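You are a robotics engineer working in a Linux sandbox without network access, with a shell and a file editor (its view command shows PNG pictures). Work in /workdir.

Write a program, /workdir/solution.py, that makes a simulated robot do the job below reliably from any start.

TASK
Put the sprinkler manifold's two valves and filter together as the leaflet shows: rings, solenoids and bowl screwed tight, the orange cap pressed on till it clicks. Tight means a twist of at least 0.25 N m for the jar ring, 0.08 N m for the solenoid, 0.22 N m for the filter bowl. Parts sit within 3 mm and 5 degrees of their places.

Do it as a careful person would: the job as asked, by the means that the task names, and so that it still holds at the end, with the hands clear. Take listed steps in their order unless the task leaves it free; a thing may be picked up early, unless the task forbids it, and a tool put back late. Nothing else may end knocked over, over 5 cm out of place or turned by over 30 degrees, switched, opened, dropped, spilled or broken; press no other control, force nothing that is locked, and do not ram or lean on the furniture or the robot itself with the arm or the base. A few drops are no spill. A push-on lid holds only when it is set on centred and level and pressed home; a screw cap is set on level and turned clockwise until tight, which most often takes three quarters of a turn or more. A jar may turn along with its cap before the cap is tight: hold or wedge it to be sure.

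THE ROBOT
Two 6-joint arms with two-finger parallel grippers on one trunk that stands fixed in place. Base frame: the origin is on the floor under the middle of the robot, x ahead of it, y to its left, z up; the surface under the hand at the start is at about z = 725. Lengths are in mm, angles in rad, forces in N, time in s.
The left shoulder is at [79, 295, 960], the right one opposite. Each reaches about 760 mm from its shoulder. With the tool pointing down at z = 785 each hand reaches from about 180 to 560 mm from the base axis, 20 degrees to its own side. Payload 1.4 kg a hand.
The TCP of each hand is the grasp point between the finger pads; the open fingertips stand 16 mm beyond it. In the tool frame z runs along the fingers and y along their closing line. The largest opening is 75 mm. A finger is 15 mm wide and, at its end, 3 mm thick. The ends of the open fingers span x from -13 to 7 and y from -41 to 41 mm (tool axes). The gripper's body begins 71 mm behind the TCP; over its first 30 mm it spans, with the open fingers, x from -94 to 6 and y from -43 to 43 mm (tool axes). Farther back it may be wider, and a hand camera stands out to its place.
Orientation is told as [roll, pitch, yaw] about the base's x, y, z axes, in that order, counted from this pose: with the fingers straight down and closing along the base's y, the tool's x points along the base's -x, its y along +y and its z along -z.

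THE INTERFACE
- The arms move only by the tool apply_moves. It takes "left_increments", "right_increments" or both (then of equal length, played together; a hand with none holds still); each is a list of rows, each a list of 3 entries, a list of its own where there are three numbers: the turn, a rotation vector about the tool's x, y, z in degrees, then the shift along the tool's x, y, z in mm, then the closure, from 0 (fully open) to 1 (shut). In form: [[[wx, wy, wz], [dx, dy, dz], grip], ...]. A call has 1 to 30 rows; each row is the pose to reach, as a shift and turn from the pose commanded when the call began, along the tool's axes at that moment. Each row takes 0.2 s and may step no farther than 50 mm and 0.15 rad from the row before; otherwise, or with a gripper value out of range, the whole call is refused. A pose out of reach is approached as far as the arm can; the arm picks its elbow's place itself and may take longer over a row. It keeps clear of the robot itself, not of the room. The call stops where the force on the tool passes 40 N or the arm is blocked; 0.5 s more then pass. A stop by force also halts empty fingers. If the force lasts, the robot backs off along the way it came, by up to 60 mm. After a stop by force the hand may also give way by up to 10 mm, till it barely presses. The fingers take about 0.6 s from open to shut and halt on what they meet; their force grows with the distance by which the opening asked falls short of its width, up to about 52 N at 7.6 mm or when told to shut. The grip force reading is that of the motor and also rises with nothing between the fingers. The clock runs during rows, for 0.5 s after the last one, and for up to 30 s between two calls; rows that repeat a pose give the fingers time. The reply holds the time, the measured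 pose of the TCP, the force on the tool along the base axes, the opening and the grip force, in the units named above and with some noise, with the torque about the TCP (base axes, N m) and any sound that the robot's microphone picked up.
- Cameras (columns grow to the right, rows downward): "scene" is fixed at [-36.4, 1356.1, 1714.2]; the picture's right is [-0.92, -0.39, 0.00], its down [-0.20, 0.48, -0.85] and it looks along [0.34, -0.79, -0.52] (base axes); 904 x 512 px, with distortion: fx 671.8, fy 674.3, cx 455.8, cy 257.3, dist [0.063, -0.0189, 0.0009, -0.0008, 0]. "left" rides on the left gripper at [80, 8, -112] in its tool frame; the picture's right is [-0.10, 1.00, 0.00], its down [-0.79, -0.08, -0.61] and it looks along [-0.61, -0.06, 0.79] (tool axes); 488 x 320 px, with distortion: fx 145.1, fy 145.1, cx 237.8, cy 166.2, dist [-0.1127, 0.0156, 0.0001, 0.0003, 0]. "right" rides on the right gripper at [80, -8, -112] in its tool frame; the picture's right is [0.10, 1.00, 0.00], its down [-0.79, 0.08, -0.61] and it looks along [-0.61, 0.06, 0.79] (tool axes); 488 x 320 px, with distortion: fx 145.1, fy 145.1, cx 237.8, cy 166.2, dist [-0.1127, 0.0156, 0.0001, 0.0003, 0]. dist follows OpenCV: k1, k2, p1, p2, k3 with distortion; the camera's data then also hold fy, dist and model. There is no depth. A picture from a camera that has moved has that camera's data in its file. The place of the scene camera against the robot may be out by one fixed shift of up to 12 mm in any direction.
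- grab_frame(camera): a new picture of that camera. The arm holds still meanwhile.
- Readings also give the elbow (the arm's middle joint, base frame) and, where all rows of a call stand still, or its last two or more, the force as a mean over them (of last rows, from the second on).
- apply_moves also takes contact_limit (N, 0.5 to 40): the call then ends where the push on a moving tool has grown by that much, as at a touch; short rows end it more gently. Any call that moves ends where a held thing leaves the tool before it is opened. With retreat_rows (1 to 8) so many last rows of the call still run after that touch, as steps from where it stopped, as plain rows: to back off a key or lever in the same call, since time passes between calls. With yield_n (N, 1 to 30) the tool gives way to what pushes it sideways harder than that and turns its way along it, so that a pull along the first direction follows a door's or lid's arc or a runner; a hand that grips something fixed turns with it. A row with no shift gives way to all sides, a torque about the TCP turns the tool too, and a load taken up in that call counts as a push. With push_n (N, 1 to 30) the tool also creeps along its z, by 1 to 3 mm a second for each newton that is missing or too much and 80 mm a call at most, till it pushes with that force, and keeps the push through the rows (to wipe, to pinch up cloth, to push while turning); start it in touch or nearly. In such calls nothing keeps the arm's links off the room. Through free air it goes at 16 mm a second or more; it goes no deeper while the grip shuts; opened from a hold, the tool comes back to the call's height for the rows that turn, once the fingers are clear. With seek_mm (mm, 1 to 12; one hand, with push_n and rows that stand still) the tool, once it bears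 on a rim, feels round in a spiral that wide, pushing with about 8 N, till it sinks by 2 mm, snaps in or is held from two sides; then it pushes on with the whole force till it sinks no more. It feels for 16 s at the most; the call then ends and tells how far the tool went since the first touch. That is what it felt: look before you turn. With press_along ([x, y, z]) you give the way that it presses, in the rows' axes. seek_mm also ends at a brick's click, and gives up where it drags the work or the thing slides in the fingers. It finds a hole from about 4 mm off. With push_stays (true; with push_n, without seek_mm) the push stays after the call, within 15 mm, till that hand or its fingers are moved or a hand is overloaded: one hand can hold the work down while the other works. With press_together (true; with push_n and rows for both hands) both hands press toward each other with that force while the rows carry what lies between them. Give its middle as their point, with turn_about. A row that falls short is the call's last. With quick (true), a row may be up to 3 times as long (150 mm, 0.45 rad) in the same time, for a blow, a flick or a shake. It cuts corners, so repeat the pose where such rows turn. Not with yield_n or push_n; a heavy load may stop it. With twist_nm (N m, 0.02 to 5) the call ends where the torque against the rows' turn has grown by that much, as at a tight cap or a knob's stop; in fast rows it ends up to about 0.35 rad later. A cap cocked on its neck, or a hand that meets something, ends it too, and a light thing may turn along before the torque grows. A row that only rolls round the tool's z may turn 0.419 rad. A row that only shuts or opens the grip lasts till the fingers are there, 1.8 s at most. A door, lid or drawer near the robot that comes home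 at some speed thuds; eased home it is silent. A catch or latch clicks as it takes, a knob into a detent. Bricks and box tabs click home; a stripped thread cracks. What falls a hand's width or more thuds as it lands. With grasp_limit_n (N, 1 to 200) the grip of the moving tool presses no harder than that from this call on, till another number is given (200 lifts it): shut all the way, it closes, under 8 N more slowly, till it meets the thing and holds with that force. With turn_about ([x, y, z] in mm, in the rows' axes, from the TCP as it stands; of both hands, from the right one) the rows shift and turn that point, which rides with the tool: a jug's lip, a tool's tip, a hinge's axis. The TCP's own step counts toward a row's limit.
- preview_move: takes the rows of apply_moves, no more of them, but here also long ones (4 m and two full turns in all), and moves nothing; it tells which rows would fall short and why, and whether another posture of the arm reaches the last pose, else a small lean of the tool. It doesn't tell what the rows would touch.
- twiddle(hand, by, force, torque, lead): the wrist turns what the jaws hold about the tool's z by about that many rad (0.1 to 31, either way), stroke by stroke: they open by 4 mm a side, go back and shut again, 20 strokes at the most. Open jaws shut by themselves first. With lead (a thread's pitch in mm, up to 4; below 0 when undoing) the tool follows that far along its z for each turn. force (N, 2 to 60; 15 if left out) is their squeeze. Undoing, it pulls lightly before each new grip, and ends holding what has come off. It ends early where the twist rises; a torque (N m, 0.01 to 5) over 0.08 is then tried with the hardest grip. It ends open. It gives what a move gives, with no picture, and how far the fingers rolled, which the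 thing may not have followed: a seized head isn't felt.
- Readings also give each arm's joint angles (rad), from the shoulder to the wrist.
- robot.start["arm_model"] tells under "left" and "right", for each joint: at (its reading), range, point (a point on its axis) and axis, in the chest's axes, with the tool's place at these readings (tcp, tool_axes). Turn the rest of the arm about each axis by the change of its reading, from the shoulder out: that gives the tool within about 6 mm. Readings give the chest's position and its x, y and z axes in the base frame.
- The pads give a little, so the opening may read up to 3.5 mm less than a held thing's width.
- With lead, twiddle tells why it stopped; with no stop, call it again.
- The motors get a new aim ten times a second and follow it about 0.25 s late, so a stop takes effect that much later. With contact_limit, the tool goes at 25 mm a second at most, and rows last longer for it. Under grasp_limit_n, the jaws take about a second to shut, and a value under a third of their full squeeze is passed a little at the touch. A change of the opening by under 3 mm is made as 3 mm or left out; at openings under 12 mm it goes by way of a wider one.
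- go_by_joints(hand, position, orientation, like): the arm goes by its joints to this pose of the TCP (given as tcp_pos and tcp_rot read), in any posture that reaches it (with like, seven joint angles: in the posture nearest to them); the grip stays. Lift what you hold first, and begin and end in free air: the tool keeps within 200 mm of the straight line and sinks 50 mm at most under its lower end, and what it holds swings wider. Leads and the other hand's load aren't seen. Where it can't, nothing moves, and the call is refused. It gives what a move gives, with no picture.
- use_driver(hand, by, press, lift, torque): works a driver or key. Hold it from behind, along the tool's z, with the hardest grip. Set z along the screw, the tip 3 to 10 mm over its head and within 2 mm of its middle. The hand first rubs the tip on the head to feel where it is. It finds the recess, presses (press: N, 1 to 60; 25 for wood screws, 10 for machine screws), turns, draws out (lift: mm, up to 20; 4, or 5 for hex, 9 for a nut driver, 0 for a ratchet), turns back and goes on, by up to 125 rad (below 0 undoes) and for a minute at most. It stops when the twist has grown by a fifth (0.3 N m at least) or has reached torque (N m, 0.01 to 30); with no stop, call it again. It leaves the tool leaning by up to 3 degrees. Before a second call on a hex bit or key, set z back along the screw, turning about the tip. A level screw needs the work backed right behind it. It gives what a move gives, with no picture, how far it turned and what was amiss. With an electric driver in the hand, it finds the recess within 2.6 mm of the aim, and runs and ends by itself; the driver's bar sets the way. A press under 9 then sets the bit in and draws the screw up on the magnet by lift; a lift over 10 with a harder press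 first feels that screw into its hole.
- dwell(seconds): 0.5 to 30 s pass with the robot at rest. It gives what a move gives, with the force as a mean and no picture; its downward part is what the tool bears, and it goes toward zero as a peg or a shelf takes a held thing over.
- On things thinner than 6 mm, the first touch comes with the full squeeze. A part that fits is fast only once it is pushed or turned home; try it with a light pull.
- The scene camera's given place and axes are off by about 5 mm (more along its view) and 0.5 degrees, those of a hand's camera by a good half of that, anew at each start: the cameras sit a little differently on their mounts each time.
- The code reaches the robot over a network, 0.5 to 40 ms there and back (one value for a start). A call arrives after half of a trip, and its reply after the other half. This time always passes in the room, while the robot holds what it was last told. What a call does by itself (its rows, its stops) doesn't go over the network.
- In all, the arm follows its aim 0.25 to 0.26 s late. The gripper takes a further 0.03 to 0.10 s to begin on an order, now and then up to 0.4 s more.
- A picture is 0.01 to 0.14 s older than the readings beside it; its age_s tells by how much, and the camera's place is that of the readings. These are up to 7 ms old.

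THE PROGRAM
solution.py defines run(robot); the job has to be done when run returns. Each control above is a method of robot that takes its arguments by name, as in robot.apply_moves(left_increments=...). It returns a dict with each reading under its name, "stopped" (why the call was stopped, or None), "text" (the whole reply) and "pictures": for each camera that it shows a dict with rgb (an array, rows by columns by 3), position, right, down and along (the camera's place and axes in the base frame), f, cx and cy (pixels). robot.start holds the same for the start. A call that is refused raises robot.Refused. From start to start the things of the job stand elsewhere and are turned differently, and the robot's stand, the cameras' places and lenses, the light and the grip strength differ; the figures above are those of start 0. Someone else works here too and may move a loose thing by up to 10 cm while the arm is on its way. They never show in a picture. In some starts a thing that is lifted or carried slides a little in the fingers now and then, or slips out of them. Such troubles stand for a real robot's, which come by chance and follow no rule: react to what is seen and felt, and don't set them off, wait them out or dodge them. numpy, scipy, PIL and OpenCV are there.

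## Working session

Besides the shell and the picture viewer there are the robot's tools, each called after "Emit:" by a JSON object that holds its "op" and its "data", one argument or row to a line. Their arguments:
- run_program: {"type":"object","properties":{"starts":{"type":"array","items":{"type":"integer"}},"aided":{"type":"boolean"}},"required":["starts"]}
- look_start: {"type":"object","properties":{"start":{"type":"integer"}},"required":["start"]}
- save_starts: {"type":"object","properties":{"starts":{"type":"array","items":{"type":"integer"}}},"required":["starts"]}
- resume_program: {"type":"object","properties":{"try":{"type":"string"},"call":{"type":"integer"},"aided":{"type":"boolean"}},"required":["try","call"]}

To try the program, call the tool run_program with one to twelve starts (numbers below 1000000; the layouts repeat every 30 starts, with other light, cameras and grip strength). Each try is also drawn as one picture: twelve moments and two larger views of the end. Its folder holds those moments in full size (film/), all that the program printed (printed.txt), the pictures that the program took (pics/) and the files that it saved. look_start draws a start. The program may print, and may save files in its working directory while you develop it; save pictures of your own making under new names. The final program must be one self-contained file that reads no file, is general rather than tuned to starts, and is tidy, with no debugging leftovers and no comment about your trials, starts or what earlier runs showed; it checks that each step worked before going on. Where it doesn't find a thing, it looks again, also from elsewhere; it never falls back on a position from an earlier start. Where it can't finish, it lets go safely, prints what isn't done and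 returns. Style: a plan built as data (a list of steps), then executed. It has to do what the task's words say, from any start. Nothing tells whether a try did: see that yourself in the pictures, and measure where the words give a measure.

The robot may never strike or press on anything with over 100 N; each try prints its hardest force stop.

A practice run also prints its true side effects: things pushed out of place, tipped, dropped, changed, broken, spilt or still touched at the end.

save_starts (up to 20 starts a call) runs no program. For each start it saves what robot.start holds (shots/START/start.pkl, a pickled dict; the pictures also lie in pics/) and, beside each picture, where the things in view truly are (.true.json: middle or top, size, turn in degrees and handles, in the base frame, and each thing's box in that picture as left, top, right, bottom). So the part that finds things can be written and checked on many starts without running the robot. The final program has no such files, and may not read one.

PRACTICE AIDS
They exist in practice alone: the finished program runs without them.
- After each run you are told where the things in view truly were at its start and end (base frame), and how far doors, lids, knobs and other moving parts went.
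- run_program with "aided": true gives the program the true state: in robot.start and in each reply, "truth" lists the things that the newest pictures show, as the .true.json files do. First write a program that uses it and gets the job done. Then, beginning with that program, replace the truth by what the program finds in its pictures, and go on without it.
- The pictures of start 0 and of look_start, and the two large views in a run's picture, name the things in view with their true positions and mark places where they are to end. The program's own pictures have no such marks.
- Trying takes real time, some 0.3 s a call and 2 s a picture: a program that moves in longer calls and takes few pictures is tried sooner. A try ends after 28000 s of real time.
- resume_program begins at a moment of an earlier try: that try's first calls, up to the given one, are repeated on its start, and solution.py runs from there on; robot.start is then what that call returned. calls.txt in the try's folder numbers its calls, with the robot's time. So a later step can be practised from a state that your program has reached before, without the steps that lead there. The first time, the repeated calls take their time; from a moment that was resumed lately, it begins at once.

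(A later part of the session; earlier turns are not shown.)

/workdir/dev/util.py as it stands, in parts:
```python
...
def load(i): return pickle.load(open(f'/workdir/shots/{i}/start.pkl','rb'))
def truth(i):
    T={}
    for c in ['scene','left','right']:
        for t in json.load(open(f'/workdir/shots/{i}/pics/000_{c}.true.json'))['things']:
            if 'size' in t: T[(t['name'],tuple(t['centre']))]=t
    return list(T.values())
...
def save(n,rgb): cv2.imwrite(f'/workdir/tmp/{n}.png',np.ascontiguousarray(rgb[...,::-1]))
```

View /workdir/tmp/leaf.png

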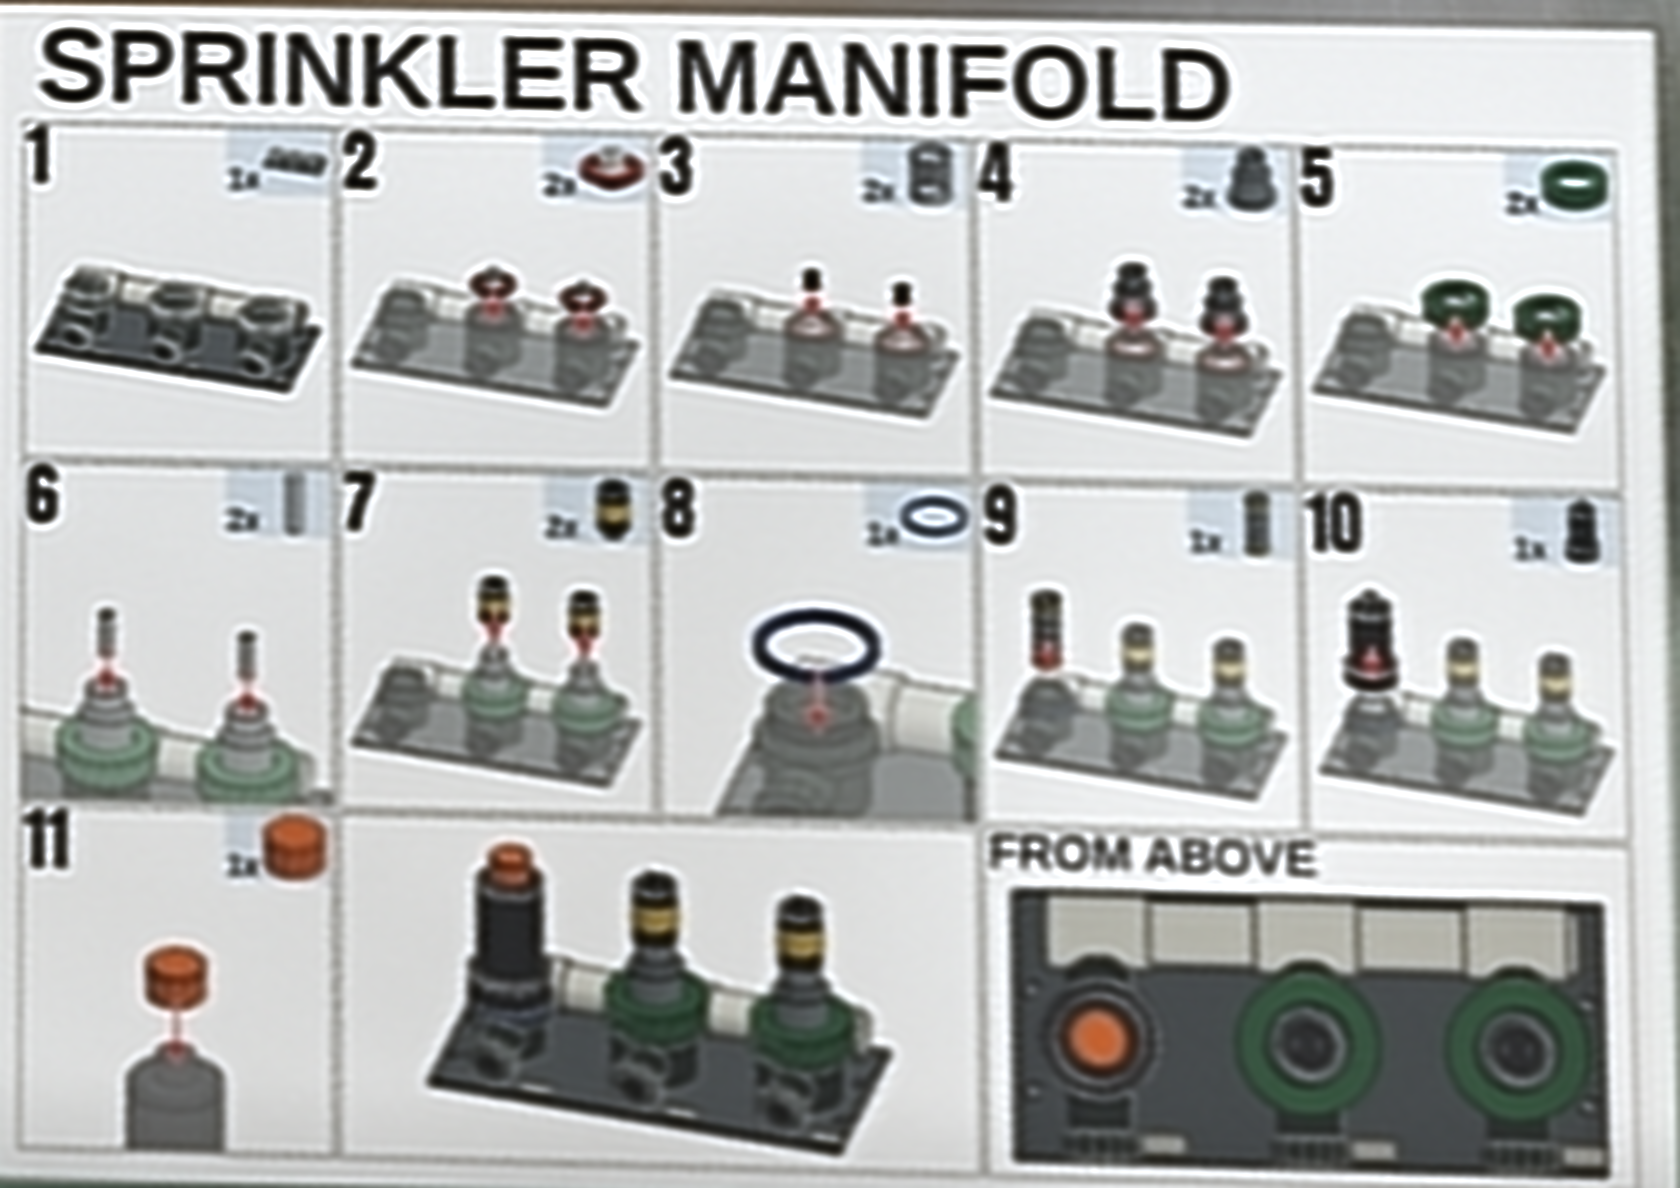

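```bash
cd /workdir
cat > dev/kin.py <<'EOF'
import numpy as np
from scipy.spatial.transform import Rotation as Ro
R0=np.diag([-1.,1,-1])
def rx(a): c,s=np.cos(a),np.sin(a); return np.array([[1,0,0],[0,c,-s],[0,s,c]])
def ry(a): c,s=np.cos(a),np.sin(a); return np.array([[c,0,s],[0,1,0],[-s,0,c]])
def rz(a): c,s=np.cos(a),np.sin(a); return np.array([[c,-s,0],[s,c,0],[0,0,1]])
def T(R=np.eye(3),p=(0,0,0)):
    M=np.eye(4);M[:3,:3]=R;M[:3,3]=p;return M
def inv(M): return T(M[:3,:3].T,-M[:3,:3].T@M[:3,3])
def pose(p,yaw=0,tilt=0): return T(rz(np.radians(yaw))@ry(-np.radians(tilt))@R0,p)
def read(r,h):
    a=r[h+'_tcp_rot']; return T(rz(a[2])@ry(a[1])@rx(a[0])@R0,r[h+'_tcp_pos'])
SIDE={'left':1,'right':-1}
def joints(r,h):
    q=np.array(r[h+'_joint angles']);s=SIDE[h]
    return np.array([-s*q[0],q[1],q[3],q[4],s*(q[5]-np.pi/2),s*q[6]])
def fk(a,h):
    M=T(rz(a[0]),(60,300*SIDE[h],960))@T(ry(a[1]),(20,0,0))@T(ry(a[2]-np.pi/2),(0,0,264))@T(ry(a[3]-np.pi/2),(245,0,60))@T(rx(a[4]),(0,0,-74))@T(rz(a[5]))@T(R0,(-44,0,-166.3))
    return M
def ik(M,h):
    R=M[:3,:3]@R0; P=M[:3,3]-R@np.array([-44,0,-166.3])-np.array([60,300*SIDE[h],960])
    a1=np.arctan2(P[1],P[0]); Q=rz(-a1)@R
    b=np.arcsin(-Q[1,2]); pit=np.arctan2(Q[0,2],Q[2,2]); c=np.arctan2(Q[1,0],Q[1,1])
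    w=np.array([np.hypot(P[0],P[1])-20+74*np.sin(pit),P[2]+74*np.cos(pit)])
    L=np.hypot(245,60);d=np.hypot(*w); cs=(d*d-264**2-L*L)/(2*264*L)
    if abs(cs)>1: return None
    e=np.arccos(cs); a2=np.arctan2(w[0],w[1])-np.arctan2(L*np.sin(e),264+L*cs); a3=e+np.arctan2(60,245)
    return np.array([a1,a2,a3,pit+np.pi-a2-a3,b,c])
LO=np.array([-2.5,-1.535,0.6,-1.535,-1.535,-2.059]);HI=np.array([2.5,2.059,3.054,1.535,1.535,2.059])
def margin(M,h):
    a=ik(M,h)
    return -1 if a is None else min((a-LO).min(),(HI-a).min())
def rv(R): return Ro.from_matrix(R).as_rotvec()
def ex(v): return Ro.from_rotvec(v).as_matrix()
EOF
cd dev; python3 -c "
from util import *
from kin import *
for i in [0,1,7]:
  d=load(i)
  for h in SIDE:
    a=joints(d,h);M=read(d,h);E=inv(M)@fk(a,h);print(E[:3,3],rv(E[:3,:3])*1000,(ik(M,h)-a)*1000)
for name,p,h in [('filter',(612,137,830),'left'),('v1',(612,50,800),'left'),('v2',(612,-37,800),'right'),('v2L',(612,-37,800),'left'),('v1y0',(612,0,800),'left'),('v1y0 sol',(612,0,850),'left'),('v 562',(562,0,800),'left')]:
  print(name)
  for t in [0,15,25,35,45,55,65,75,90]:
    ys=[y for y in range(-180,180,5) if margin(pose(p,y,t),h)>0.05]
    print('  ',t,(min(ys),max(ys),len(ys)*5) if ys else None,end='')
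  print()
"

```

```text
[-0.07  0.24  0.25] [0.11 0.11 0.  ] [-0.85 -0.05 -0.93  0.91  0.14  0.86]
[ 0.25  0.02 -0.14] [-0.07  0.73  0.01] [ 0.18  0.29  0.12 -1.09  0.27 -0.16]
[0.03 0.05 0.09] [-0.4  -0.23 -0.02] [-0.06  0.33 -0.69  0.74 -0.25  0.04]
[-0.23 -0.3   0.25] [0.02 0.01 1.99] [ 1.34 -0.46 -0.46  0.9   0.01  0.66]
[ 0.09  0.27 -0.38] [-1.31  0.13  0.01] [-0.04  0.19  1.25 -2.19 -1.09  0.05]
[ 0.33 -0.28 -0.2 ] [-0.1   0.03 -1.01] [ 0.08  1.68 -1.53 -0.11 -0.1  -1.08]
filter
   0 None   15 None   25 (-20, -15, 10)   35 (-65, 35, 105)   45 (-75, 45, 125)   55 (-80, 50, 135)   65 (-85, 50, 140)   75 (-85, 50, 140)   90 (-80, 50, 135)
v1
   0 None   15 None   25 None   35 (-55, 5, 65)   45 (-75, 25, 105)   55 (-80, 30, 115)   65 (-85, 35, 125)   75 (-90, 40, 135)   90 (-90, 40, 135)
v2
   0 None   15 None   25 None   35 (0, 50, 55)   45 (-20, 70, 95)   55 (-30, 80, 115)   65 (-35, 85, 125)   75 (-40, 90, 135)   90 (-40, 90, 135)
v2L
   0 None   15 None   25 None   35 None   45 (-55, -5, 55)   55 (-75, 10, 90)   65 (-80, 20, 105)   75 (-85, 25, 115)   90 (-90, 30, 125)
v1y0
   0 None   15 None   25 None   35 None   45 (-65, 10, 80)   55 (-80, 20, 105)   65 (-85, 25, 115)   75 (-90, 30, 125)   90 (-95, 35, 135)
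v1y0 sol
   0 None   15 None   25 None   35 None   45 (-60, 5, 70)   55 (-75, 20, 100)   65 (-85, 25, 115)   75 (-90, 30, 125)   90 (-95, 40, 140)
v 562
   0 None   15 None   25 None   35 (-80, 15, 100)   45 (-90, 25, 120)   55 (-95, 30, 130)   65 (-95, 35, 135)   75 (-100, 35, 140)   90 (-95, 35, 135)
```

```bash
cd /workdir; cat > dev/rig.py <<'EOF'
import numpy as np,pickle,time
from kin import *
np.set_printoptions(precision=1,suppress=True,linewidth=200)
class Rig:
    def __init__(s,robot):
        s.robot=robot;s.last=robot.start;s.log=[dict(robot.start,call='start')]
        s.cmd={h:read(robot.start,h) for h in SIDE};s.grip={h:0. for h in SIDE}
    def do(s,name,**k):
        r=getattr(s.robot,name)(**k);s.last=r
        s.log.append(dict(r,call=name,args=k,cmd={h:s.cmd[h].copy() for h in SIDE}));return r
    def show(s,h,tag=''):
        r=s.last;M=read(r,h);c=s.cmd[h]
        print(len(s.log)-1,tag,h,'t',r['time_s'],'p',M[:3,3],'err',M[:3,3]-c[:3,3],np.degrees(rv(M[:3,:3]@c[:3,:3].T)),'F',r[h+'_wrist_force'],'M',r[h+'_moment'],'open',r[h+'_opening'],r[h+'_gripper_force'],r['stopped'] or '')
    def goj(s,h,M):
        e=Ro.from_matrix(M[:3,:3]@R0).as_euler('xyz');s.cmd[h]=M
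        return s.do('go_by_joints',hand=h,position=M[:3,3].tolist(),orientation=e.tolist())
    def rows(s,h,Ms,g=None,**k):
        c=inv(s.cmd[h]);g=s.grip[h] if g is None else g
        rows=[[np.degrees(rv((c@M)[:3,:3])).tolist(),(c@M)[:3,3].tolist(),g] for M in Ms]
        s.cmd[h]=Ms[-1];s.grip[h]=g
        return s.do('apply_moves',**{h+'_increments':rows},**k)
    def move(s,h,M,g=None,step=35,rstep=.12,hold=0,**k):
        A=s.cmd[h];d=M[:3,3]-A[:3,3];w=rv(M[:3,:3]@A[:3,:3].T)
        n=max(1,int(np.ceil(max(np.linalg.norm(d)/step,np.linalg.norm(w)/rstep))))
        Ms=[T(ex(w*i/n)@A[:3,:3],A[:3,3]+d*i/n) for i in range(1,n+1)]+[M]*hold
        for i in range(0,len(Ms),30): r=s.rows(h,Ms[i:i+30],g,**k)
        return r
    def grab(s,c): return s.do('grab_frame',camera=c)
    def dump(s,n='log.pkl'): pickle.dump(s.log,open(n,'wb'))
EOF
cat > solution.py <<'EOF'
import sys,os,time
sys.path.insert(0,'/workdir/dev')
def run(robot):
    print(os.getcwd(),os.listdir('.'),os.path.exists('/workdir/dev'),os.cpu_count(),sys.version)
    from rig import Rig,pose
    g=Rig(robot)
    try:
        h='left'
        t=time.time()
        r=g.move(h,g.cmd[h]);g.show(h,'zero');print(r['text'],list(r),list(r['pictures']),time.time()-t)
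        r=g.goj(h,pose((400,250,900),0,0));g.show(h,'goj');print(r['text'],time.time()-t)
        r=g.grab(h);print(r['text'],time.time()-t)
        for p,y,tl in [((480,250,900),0,10),((540,250,880),0,30),((560,150,900),-30,25),((590,100,900),-30,35),((620,50,900),-30,45),((640,50,880),-30,55),((600,100,860),-60,45),((600,100,860),0,45),((600,100,860),30,45),((500,100,860),-30,20),((450,100,840),-30,0),((450,100,840),-90,0),((450,100,840),45,0),((400,200,840),0,0),((400,200,840),0,-25),((300,400,950),0,0)]:
            g.move(h,pose(p,y,tl));g.show(h);g.grab(h);g.show(h,'pic')
        g.grab('scene')
        h='right'
        r=g.goj(h,pose((400,-250,900),0,0));g.show(h,'goj')
        for p,y,tl in [((480,-200,900),0,10),((540,-200,880),0,30),((560,-100,900),30,25),((590,-50,900),30,35),((620,0,900),30,45),((640,0,880),30,55),((600,-50,860),60,45),((600,-50,860),0,45),((600,-50,860),-20,45),((500,-100,860),30,20),((450,-100,840),30,0),((450,-100,840),90,0),((450,-100,840),-45,0),((400,-150,840),0,0),((400,-150,840),0,-25)]:
            g.move(h,pose(p,y,tl));g.show(h);g.grab(h);g.show(h,'pic')
        g.move(h,pose((400,-150,900),0,0))
        for c in [.25,.5,.75,1]:
            g.move(h,g.cmd[h],c);g.show(h);g.grab(h)
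        print(time.time()-t)
    finally: g.dump()
EOF
```

```text
(no output)
```

Emit:
{"op": "run_program", "data": {
  "starts": [0],
  "aided": true
}}

```text
start 0: the program crashed; ended at 3 s after 5 calls; force stops 0; side effects: none; picture: runs/004_start0/film.png
truly, at the start (base frame, mm): diaphragm middle [408.0, 271.0, 738.0], turned -171.0 degrees; spring middle [407.0, 39.0, 734.0], turned 52.0 degrees; bonnet middle [580.0, 330.0, 760.0], turned -90.0 degrees; plunger middle [406.0, 100.0, 740.0], turned -96.0 degrees; diaphragm middle [473.0, 296.0, 750.0], turned -147.0 degrees; spring middle [432.0, 1.0, 734.0], turned 141.0 degrees; bonnet middle [580.0, 254.0, 760.0], turned -90.0 degrees; plunger middle [545.0, -107.0, 752.0], turned -152.0 degrees; gasket middle [582.0, -162.0, 747.0], turned -90.0 degrees; filter screen middle [552.0, -231.0, 772.0], turned 149.0 degrees; jar ring middle [701.0, 350.0, 746.0], turned 174.0 degrees; solenoid middle [413.0, 179.0, 738.0], turned -179.0 degrees; jar ring middle [678.0, 246.0, 746.0], turned -90.0 degrees; solenoid middle [390.0, -174.0, 738.0], turned -83.0 degrees; filter bowl middle [721.0, -233.0, 756.0], turned -18.0 degrees; flush cap middle [464.0, -208.0, 744.0], turned 41.0 degrees
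truly, at the end (base frame, mm): diaphragm middle [408.0, 271.0, 738.0], turned -171.0 degrees; spring middle [407.0, 39.0, 734.0], turned 52.0 degrees; bonnet middle [580.0, 330.0, 760.0], turned -90.0 degrees; plunger middle [406.0, 100.0, 740.0], turned -96.0 degrees; diaphragm middle [473.0, 296.0, 750.0], turned -147.0 degrees; spring middle [432.0, 1.0, 734.0], turned 141.0 degrees; bonnet middle [580.0, 254.0, 760.0], turned -90.0 degrees; plunger middle [545.0, -107.0, 752.0], turned -152.0 degrees; gasket middle [582.0, -162.0, 747.0], turned -90.0 degrees; filter screen middle [552.0, -231.0, 772.0], turned 149.0 degrees; jar ring middle [701.0, 350.0, 746.0], turned 174.0 degrees; solenoid middle [413.0, 179.0, 738.0], turned -179.0 degrees; jar ring middle [678.0, 246.0, 746.0], turned -90.0 degrees; solenoid middle [390.0, -174.0, 738.0], turned -83.0 degrees; filter bowl middle [721.0, -233.0, 756.0], turned -18.0 degrees; flush cap middle [464.0, -208.0, 744.0], turned 41.0 degrees
0.02]
right_opening: 74.9
right_gripper_force: 0.0
right_joint angles: [-0.473, 0.099, 0.0, 1.777, 1.264, 1.58, -0.468]
right_elbow: [101.0, -321.0, 1222.9]
left joints allow a turn about the tool's z of: [2.443, -1.745]
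chest position: [0.2, 0.1, 960.0]
chest axes: [[1.0, 0.0, 0.0], [0.0, 1.0, 0.0], [0.0, 0.0, 1.0]] ['stopped', 'text', 'time_s', 'left_tcp_pos', 'left_tcp_rot', 'left_wrist_force', 'left_mean force', 'left_moment', 'left_opening', 'left_gripper_force', 'left_joint angles', 'left_elbow', 'right_tcp_pos', 'right_tcp_rot', 'right_wrist_force', 'right_mean force', 'right_moment', 'right_opening', 'right_gripper_force', 'right_joint angles', 'right_elbow', "left joints allow a turn about the tool's z of", 'chest position', 'chest axes', 'truth', 'pictures'] [] 0.6957566738128662
2 goj left t 1.9 p [400.1 250.3 901.8] err [0.1 0.3 1.8] [ 0.2 -0.4  0.3] F [-0.7, -0.1, 1.9] M [0.08, 0.06, 0.03] open 74.9 0.1 
time_s: 1.9
left_tcp_pos: [400.1, 250.3, 901.8]
left_tcp_rot: [0.004, -0.007, 0.005]
left_wrist_force: [-0.7, -0.1, 1.9]
left_moment: [0.08, 0.06, 0.03]
left_opening: 74.9
left_gripper_force: 0.1
left_joint angles: [0.129, 0.468, 0.0, 1.555, 1.112, 1.574, 0.134]
left_elbow: [198.0, 282.2, 1195.8]
right_tcp_pos: [281.0, -437.1, 966.0]
right_tcp_rot: [-0.009, 0.002, -0.005]
right_wrist_force: [-0.6, -0.1, -0.1]
right_moment: [-0.03, 0.02, -0.01]
right_opening: 74.9
right_gripper_force: 0.0
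right_joint angles: [-0.473, 0.099, 0.0, 1.777, 1.264, 1.58, -0.468]
right_elbow: [101.0, -321.0, 1222.9]
chest position: [0.2, 0.1, 960.0]
chest axes: [[1.0, 0.0, 0.0], [0.0, 1.0, 0.0], [0.0, 0.0, 1.0]] 1.3918864727020264
taken 1.798682451248169
4  left t 3.0 p [477.9 248.5 900.2] err [-2.1 -1.5  0.2] [-0.1  0.2  0.4] F [-9.4, 0.4, -1.6] M [-0.02, -0.01, 0.01] open 74.9 0.0 
Traceback (most recent call last):
  File "solution.py", line 14, in run
    g.move(h,pose(p,y,tl));g.show(h);g.grab(h);g.show(h,'pic')
                                               ~~~~~~^^^^^^^^^
  File "/workdir/dev/rig.py", line 12, in show
    r=s.last;M=read(r,h);c=s.cmd[h]
               ~~~~^^^^^
  File "/workdir/dev/kin.py", line 12, in read
    a=r[h+'_tcp_rot']; return T(rz(a[2])@ry(a[1])@rx(a[0])@R0,r[h+'_tcp_pos'])
      ~^^^^^^^^^^^^^^
KeyError: 'left_tcp_rot'
```

```bash
cd /workdir; head -5 runs/004_start0/printed.txt; ls runs/004_start0; python3 - <<'EOF'
import re
s=open('dev/rig.py').read()
s=s.replace("r=getattr(s.robot,name)(**k);s.last=r\n","r=getattr(s.robot,name)(**k)\n        if name not in('grab_frame','preview_move'): s.last=r\n")
open('dev/rig.py','w').write(s)
s=open('solution.py').read()
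s=s.replace(";g.show(h,'pic')","").replace("print(r['text'],list(r),list(r['pictures']),time.time()-t)","").replace("print(r['text'],time.time()-t)","print(list(r),time.time()-t)")
open('solution.py','w').write(s)
EOF
```

```text
/workdir/runs/004_start0 ['.link', 'solution.py', 'printed.txt', 'pics'] True 2 3.13.15 (main, Aug  5 2026, 12:25:43) [GCC 15.3.0]
1 zero left t 0.9 p [330.4 217.9 991.6] err [0.  0.1 0. ] [0. 0. 0.] F [-0.2, 0.7, -0.3] M [0.02, -0.02, 0.01] open 74.9 0.1 
time_s: 0.9
left_tcp_pos: [330.4, 217.9, 991.6]
left_tcp_rot: [0.005, -0.002, -0.003]
calls.txt
film
film.png
log.pkl
pics
printed.txt
solution.py
```

Emit:
{"op": "run_program", "data": {
  "starts": [0],
  "aided": true
}}

```text
start 0: the program ran to its end; ended at 62 s after 76 calls; force stops 0; side effects: none; picture: runs/005_start0/film.png
truly, at the start (base frame, mm): diaphragm middle [408.0, 271.0, 738.0], turned -171.0 degrees; spring middle [407.0, 39.0, 734.0], turned 52.0 degrees; bonnet middle [580.0, 330.0, 760.0], turned -90.0 degrees; plunger middle [406.0, 100.0, 740.0], turned -96.0 degrees; diaphragm middle [473.0, 296.0, 750.0], turned -147.0 degrees; spring middle [432.0, 1.0, 734.0], turned 141.0 degrees; bonnet middle [580.0, 254.0, 760.0], turned -90.0 degrees; plunger middle [545.0, -107.0, 752.0], turned -152.0 degrees; gasket middle [582.0, -162.0, 747.0], turned -90.0 degrees; filter screen middle [552.0, -231.0, 772.0], turned 149.0 degrees; jar ring middle [701.0, 350.0, 746.0], turned 174.0 degrees; solenoid middle [413.0, 179.0, 738.0], turned -179.0 degrees; jar ring middle [678.0, 246.0, 746.0], turned -90.0 degrees; solenoid middle [390.0, -174.0, 738.0], turned -83.0 degrees; filter bowl middle [721.0, -233.0, 756.0], turned -18.0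 degrees; flush cap middle [464.0, -208.0, 744.0], turned 41.0 degrees
truly, at the end (base frame, mm): diaphragm middle [408.0, 271.0, 738.0], turned -171.0 degrees; spring middle [407.0, 39.0, 734.0], turned 52.0 degrees; bonnet middle [580.0, 330.0, 760.0], turned -90.0 degrees; plunger middle [406.0, 100.0, 740.0], turned -96.0 degrees; diaphragm middle [473.0, 296.0, 750.0], turned -147.0 degrees; spring middle [432.0, 1.0, 734.0], turned 141.0 degrees; bonnet middle [580.0, 254.0, 760.0], turned -90.0 degrees; gasket middle [582.0, -162.0, 747.0], turned -90.0 degrees; filter screen middle [552.0, -231.0, 772.0], turned 149.0 degrees; jar ring middle [701.0, 350.0, 746.0], turned 174.0 degrees; solenoid middle [413.0, 179.0, 738.0], turned -179.0 degrees; jar ring middle [678.0, 246.0, 746.0], turned -90.0 degrees; solenoid middle [390.0, -174.0, 738.0], turned -83.0 degrees; filter bowl middle [721.0, -233.0, 756.0], turned -18.0 degrees; flush cap middle [464.0, -208.0, 744.0], turned 41.0 degrees; manifold board middle [590.0, 50.0, 738.0], turned -90.0 degrees
[5.7, 1.1, 0.9] M [0.03, 0.08, 0.0] open 74.9 0.1 
40  right t 33.9 p [ 539.2 -199.3  879.5] err [-0.8  0.7 -0.5] [ 0.3  0.5 -0.1] F [2.4, 0.3, 0.7] M [0.05, 0.05, -0.01] open 74.9 0.1 
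42  right t 35.6 p [ 560.5 -101.   901.7] err [ 0.5 -1.   1.7] [ 0.  -0.2 -0.5] F [-12.1, -4.8, -1.6] M [-0.01, -0.06, -0.09] open 74.9 0.0 
44  right t 36.5 p [588.9 -50.2 901.3] err [-1.1 -0.2  1.3] [0.  0.3 0.3] F [-10.9, -5.7, -1.9] M [-0.06, -0.01, 0.06] open 74.9 0.1 
46  right t 37.5 p [618.7   0.2 902.3] err [-1.3  0.2  2.3] [-0.2  0.3  0.3] F [4.0, 1.9, 2.2] M [-0.03, 0.05, 0.1] open 74.9 0.1 
48  right t 38.4 p [639.   -0.4 877.7] err [-1.  -0.4 -2.3] [-0.3  0.4 -0.2] F [7.6, 4.2, -0.8] M [-0.03, 0.1, -0.02] open 74.9 0.0 
50  right t 39.9 p [601.2 -50.6 861.8] err [ 1.2 -0.6  1.8] [ 0.2 -0.2 -0.6] F [-6.3, -1.7, 0.4] M [0.01, 0.02, -0.03] open 74.9 0.1 
52  right t 42.3 p [599.8 -49.5 861.6] err [-0.2  0.5  1.6] [ 0.3 -0.   0.5] F [-8.9, -5.3, -0.9] M [0.06, -0.04, 0.09] open 74.9 0.0 
54  right t 43.4 p [600.  -49.8 861.2] err [0.  0.2 1.2] [ 0.1 -0.1  0.5] F [-8.9, -6.6, 1.0] M [0.04, 0.08, 0.08] open 74.9 0.1 
56  right t 45.8 p [499.6 -99.6 858.2] err [-0.4  0.4 -1.8] [-0.1 -0.1 -0.4] F [-3.4, 0.0, -2.3] M [0.0, -0.08, -0.09] open 74.9 0.0 
58  right t 46.9 p [ 449.9 -100.2  841.1] err [-0.1 -0.2  1.1] [ 0.1 -0.2  0.1] F [-10.1, -5.0, -0.6] M [0.08, -0.01, 0.05] open 74.9 0.0 
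60  right t 49.2 p [ 449.5 -100.7  838.8] err [-0.5 -0.7 -1.2] [ 0.   0.2 -0.4] F [6.8, 4.1, -0.9] M [0.01, 0.01, -0.07] open 74.9 0.1 
62  right t 53.8 p [ 449.  -100.3  839.5] err [-1.  -0.3 -0.5] [0.  0.2 0.4] F [-5.0, -2.4, -1.4] M [0.0, -0.04, 0.08] open 74.9 0.0 
64  right t 55.7 p [ 399.6 -149.7  839.3] err [-0.4  0.3 -0.7] [ 0.   0.3 -0.3] F [0.5, 0.9, 0.4] M [-0.02, -0.01, -0.07] open 74.9 0.0 
66  right t 57.3 p [ 399.4 -150.1  840.6] err [-0.6 -0.1  0.6] [-0.1 -2.1 -0.2] F [4.2, 1.6, 0.5] M [-0.08, 0.03, 0.04] open 74.9 0.1 
69  right t 59.6 p [ 396.9 -149.6  899.9] err [-3.1  0.4 -0.1] [ 0.3 -1.7  0.1] F [-4.1, -2.1, -1.1] M [0.09, 0.0, 0.0] open 56.0 0.2 
71  right t 60.6 p [ 397.3 -150.2  899.9] err [-2.7 -0.2 -0.1] [ 0.4 -1.7  0. ] F [-0.9, -0.2, -0.5] M [0.01, -0.03, 0.02] open 38.1 0.0 
73  right t 61.5 p [ 396.1 -150.5  899.5] err [-3.9 -0.5 -0.5] [ 0.1 -1.6  0.1] F [4.6, 1.5, 0.4] M [0.07, 0.0, 0.02] open 18.9 0.1 
75  right t 62.4 p [ 397.  -150.1  899.9] err [-3.  -0.1 -0.1] [ 0.2 -1.7  0.1] F [-2.6, -2.1, -0.8] M [-0.02, 0.01, 0.02] open 0.0 40.2 
61.1274950504303
```

```bash
cd /workdir; head -22 runs/005_start0/printed.txt | cut -c1-190; cat >> dev/util.py <<'EOF'
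def logof(run,n='log.pkl'):
    import glob
    return pickle.load(open(glob.glob(f'/workdir/runs/{int(run):03d}_*')[0]+'/'+n,'rb'))
def pics(L,cam=None):
    return [(i,c,p) for i,e in enumerate(L) for c,p in e['pictures'].items() if cam is None or c in cam]
def sheet(ims,cols,name,labels=None):
    ims=[np.ascontiguousarray(i).copy() for i in ims]
    if labels is not None:
        for i,l in zip(ims,labels): cv2.putText(i,str(l),(3,14),0,.5,(255,0,255),1)
    while len(ims)%cols: ims.append(ims[0]*0)
    save(name,np.vstack([np.hstack(ims[k:k+cols]) for k in range(0,len(ims),cols)]))
EOF
cd dev; python3 -c "
from util import *
L=logof(5)
P=pics(L[1:],['left']);sheet([p['rgb'][::-1,::-1] for i,c,p in P][1:17],4,'a',[i+1 for i,c,p in P][1:17])
P=pics(L[1:],['right']);sheet([p['rgb'][::-1,::-1] for i,c,p in P][3:],4,'b',[i+1 for i,c,p in P][3:])
print([t for e in L for t in e.get('truth',[]) if 'manif' in t['name']][:1], set(t['name'] for e in L for t in e.get('truth',[])))
"
```

```text
/workdir/runs/005_start0 ['.link', 'solution.py', 'printed.txt', 'pics'] True 2 3.13.15 (main, Aug  5 2026, 12:25:43) [GCC 15.3.0]
1 zero left t 1.0 p [330.4 217.9 991.6] err [0.  0.1 0. ] [0. 0. 0.] F [-0.2, 0.7, -0.3] M [0.02, -0.02, 0.01] open 74.9 0.1 
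2 goj left t 1.9 p [400.1 250.3 901.8] err [0.1 0.3 1.8] [ 0.2 -0.4  0.3] F [-0.7, -0.1, 1.9] M [0.08, 0.06, 0.03] open 74.9 0.1 
['stopped', 'text', 'time_s', 'left_tcp_pos', 'left_tcp_rot', 'left_wrist_force', 'left_moment', 'left_opening', 'left_gripper_force', 'left_joint angles', 'left_elbow', 'right_tcp_pos', 'ri
['stopped', 'text', 'taken', 'truth', 'pictures'] 1.712141990661621
4  left t 3.0 p [477.9 248.5 900.2] err [-2.1 -1.5  0.2] [-0.1  0.2  0.4] F [-9.4, 0.4, -1.6] M [-0.02, -0.01, 0.01] open 74.9 0.0 
6  left t 4.2 p [538.8 248.4 878.6] err [-1.2 -1.6 -1.4] [-0.5  0.2  0.3] F [6.6, -1.1, -0.4] M [-0.02, 0.06, 0.03] open 74.9 0.0 
8  left t 5.7 p [559.5 150.7 900.3] err [-0.5  0.7  0.3] [-0.  -0.2  0.3] F [-5.0, 1.4, -1.2] M [0.04, -0.04, 0.09] open 74.9 0.1 
10  left t 6.6 p [588.5 100.3 901.5] err [-1.5  0.3  1.5] [ 0.2 -0.  -0.2] F [-0.7, -0.1, 2.4] M [0.02, 0.1, -0.03] open 74.9 0.0 
12  left t 7.6 p [617.9  51.1 900.6] err [-2.1  1.1  0.6] [ 0.2  0.3 -0.4] F [-10.7, 4.6, -1.1] M [0.09, 0.04, -0.01] open 74.9 0.1 
14  left t 8.5 p [639.5  50.7 877.7] err [-0.5  0.7 -2.3] [ 0.4  0.1 -0. ] F [-0.4, -0.5, 0.9] M [0.08, 0.07, 0.06] open 74.9 0.0 
16  left t 10.1 p [601.  100.8 861.5] err [1.  0.8 1.5] [-0.3 -0.2  0.4] F [-10.1, 2.3, 0.0] M [0.02, -0.03, 0.08] open 74.9 0.1 
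18  left t 12.4 p [600.5  99.6 861.4] err [ 0.5 -0.4  1.4] [-0.1 -0.3 -0.5] F [3.4, -1.7, 0.4] M [0.01, 0.08, -0.08] open 74.9 0.1 
20  left t 13.9 p [600.3 100.  860.9] err [0.3 0.  0.9] [ 0.1 -0.1 -0.4] F [-10.0, 7.5, -0.4] M [-0.07, -0.04, -0.06] open 74.9 0.1 
22  left t 16.5 p [500.   99.7 859.7] err [ 0.  -0.3 -0.3] [ 0.1 -0.1  0.3] F [-5.1, 2.0, -2.4] M [0.0, -0.09, 0.0] open 74.9 0.1 
24  left t 17.6 p [450.4 100.8 841.7] err [0.4 0.8 1.7] [-0.4 -0.1 -0.1] F [-8.8, 4.8, -0.7] M [-0.03, -0.05, -0.07] open 74.9 0.0 
26  left t 20.1 p [449.3 100.4 839.5] err [-0.7  0.4 -0.5] [-0.1  0.1  0.3] F [-4.4, 2.4, -1.7] M [-0.03, -0.02, 0.09] open 74.9 0.0 
28  left t 24.8 p [448.8 100.  838.6] err [-1.2  0.  -1.4] [ 0.   0.3 -0.4] F [4.9, -1.3, -2.6] M [-0.01, 0.04, -0.01] open 74.9 0.2 
30  left t 26.8 p [399.5 199.5 839.3] err [-0.5 -0.5 -0.7] [0.1 0.2 0.3] F [0.1, -0.6, -2.1] M [-0.02, 0.01, 0.02] open 74.9 0.0 
32  left t 28.3 p [400. 200. 840.] err [0. 0. 0.] [ 0.2 -0.2  0.1] F [-9.5, 1.8, 0.0] M [0.07, -0.04, 0.04] open 74.9 0.1 
34  left t 30.4 p [300.9 401.6 950. ] err [0.9 1.6 0. ] [ 0.3 -0.3  0.4] F [5.1, 1.6, 1.0] M [0.02, -0.02, 0.08] open 74.9 0.1 
37 goj right t 31.6 p [ 400.3 -250.4  900. ] err [ 0.3 -0.4  0. ] [ 0.  -0.4  0.2] F [-6.8, -1.9, -0.4] M [0.0, 0.03, 0.06] open 74.9 0.0 
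[{'name': 'sprinkler manifold', 'centre': [635.0, 50.0, 762.0], 'size': [244.0, 114.0, 51.0], 'yaw': -90.0, 'tilt': 0, 'foot_top_z': [737.0, 788.0]}] {'jar ring', 'folded teal t-shirt', 'plunger', 'sprinkler manifold', 'gasket', 'spring', 'solenoid', 'filter bowl', 'bonnet', 'manifold board', 'diaphragm', 'filter screen', 'yellow towel', 'flush cap'}
```

View /workdir/tmp/b.png

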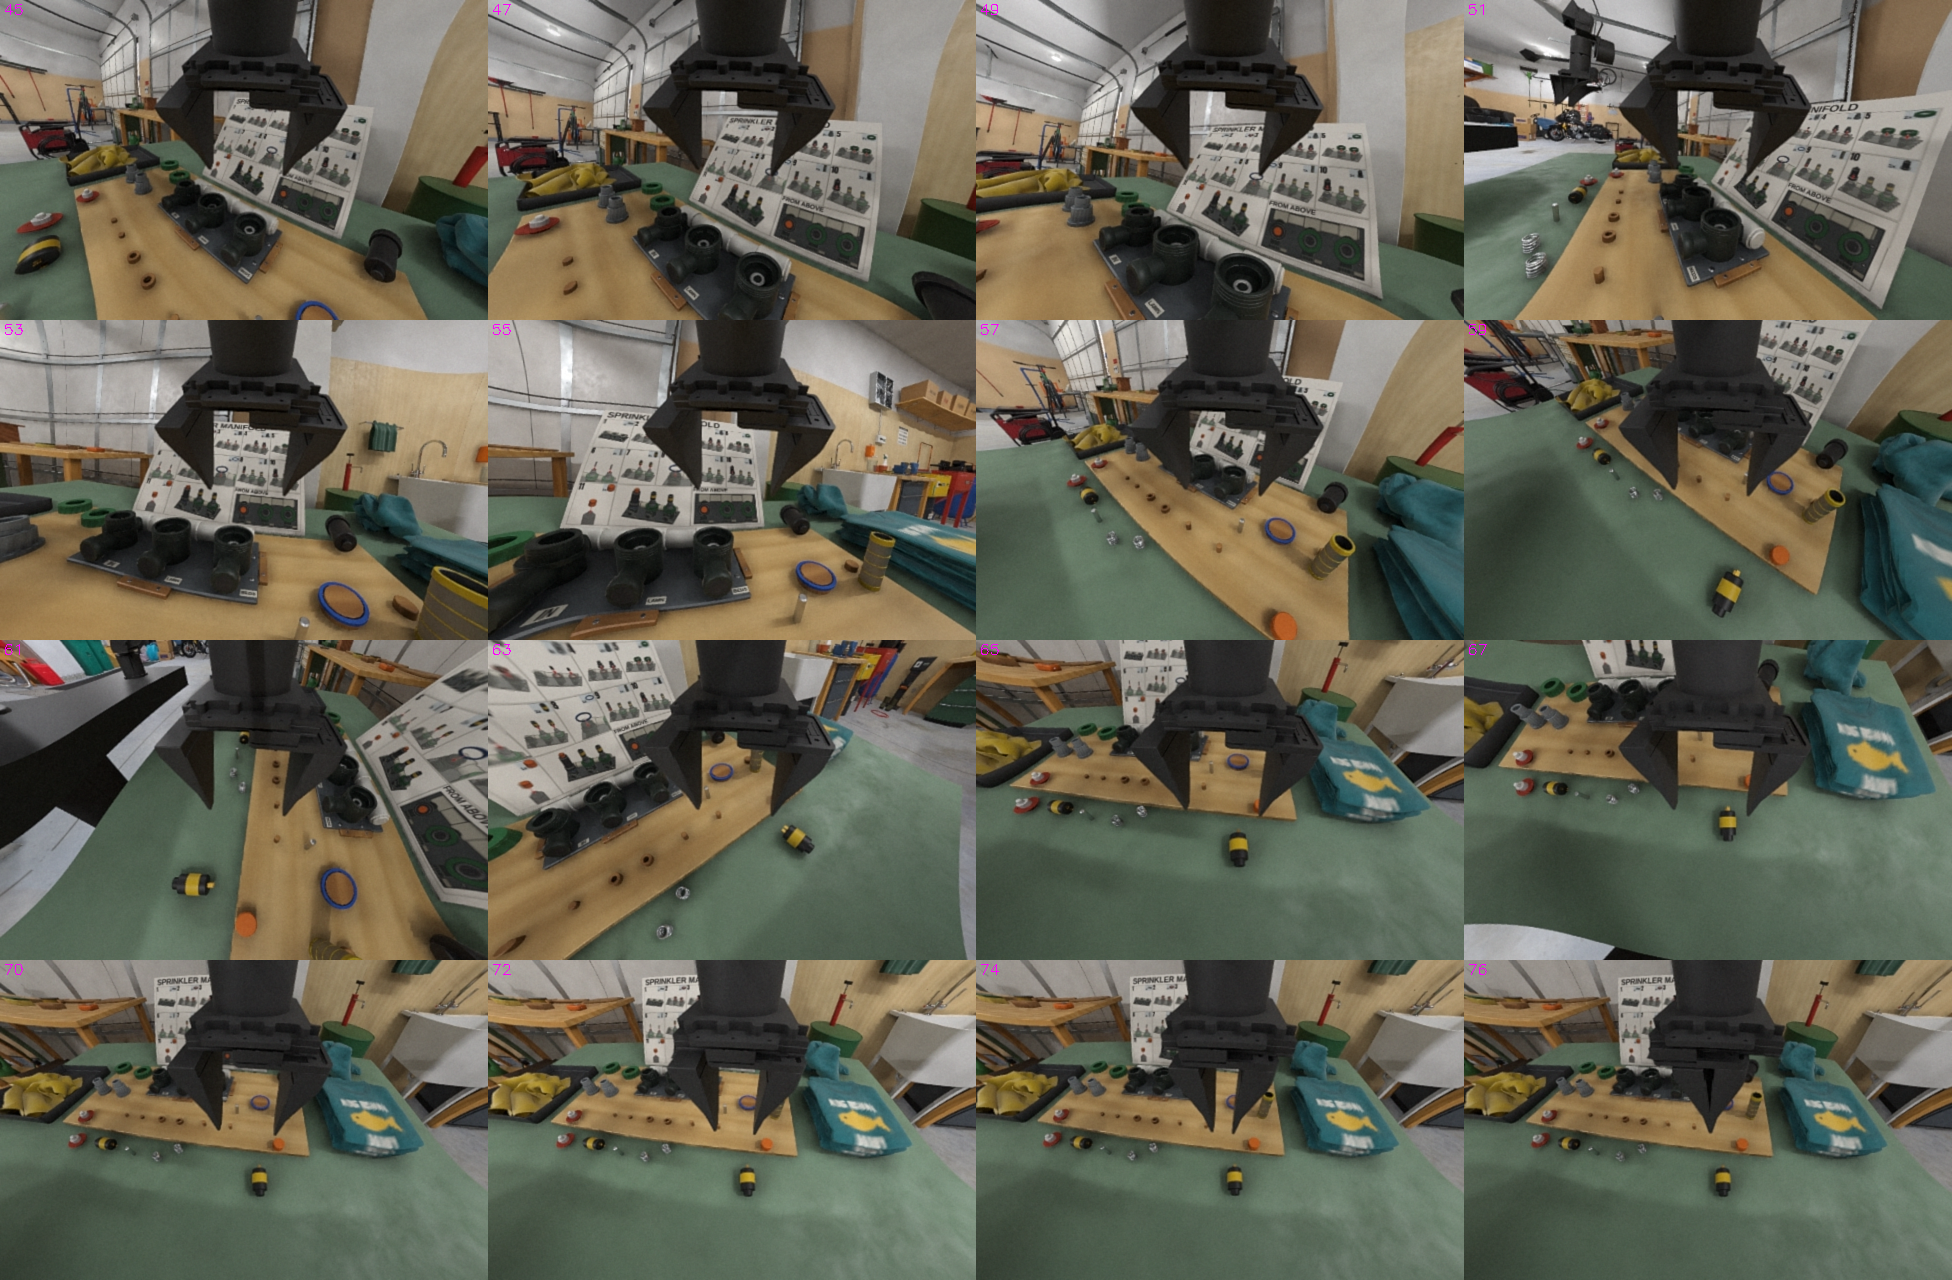

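```bash
cd /workdir/dev; python3 -c "
from util import *
L=logof(5)
print([t for e in L for t in e.get('truth',[]) if 'board' in t['name']][:1])
def z(i,x0,y0,w,h,s=4,gam=.6):
    p=list(L[i]['pictures'].values())[0]['rgb'][::-1,::-1]
    c=(255*(p[y0:y0+h,x0:x0+w]/255.)**gam).astype(np.uint8)
    return cv2.resize(c,None,fx=s,fy=s,interpolation=cv2.INTER_CUBIC)
sheet([z(49,100,190,240,130),z(53,50,170,240,130),z(55,40,190,240,130),z(51,120,165,240,130),z(47,100,180,240,130),z(63,10,110,240,130)],2,'a')
"
```

```text
[{'name': 'manifold board', 'centre': [590.0, 50.0, 738.0], 'size': [650.0, 280.0, 26.0], 'yaw': -90.0, 'tilt': 0, 'foot_top_z': [725.0, 751.0]}]
```

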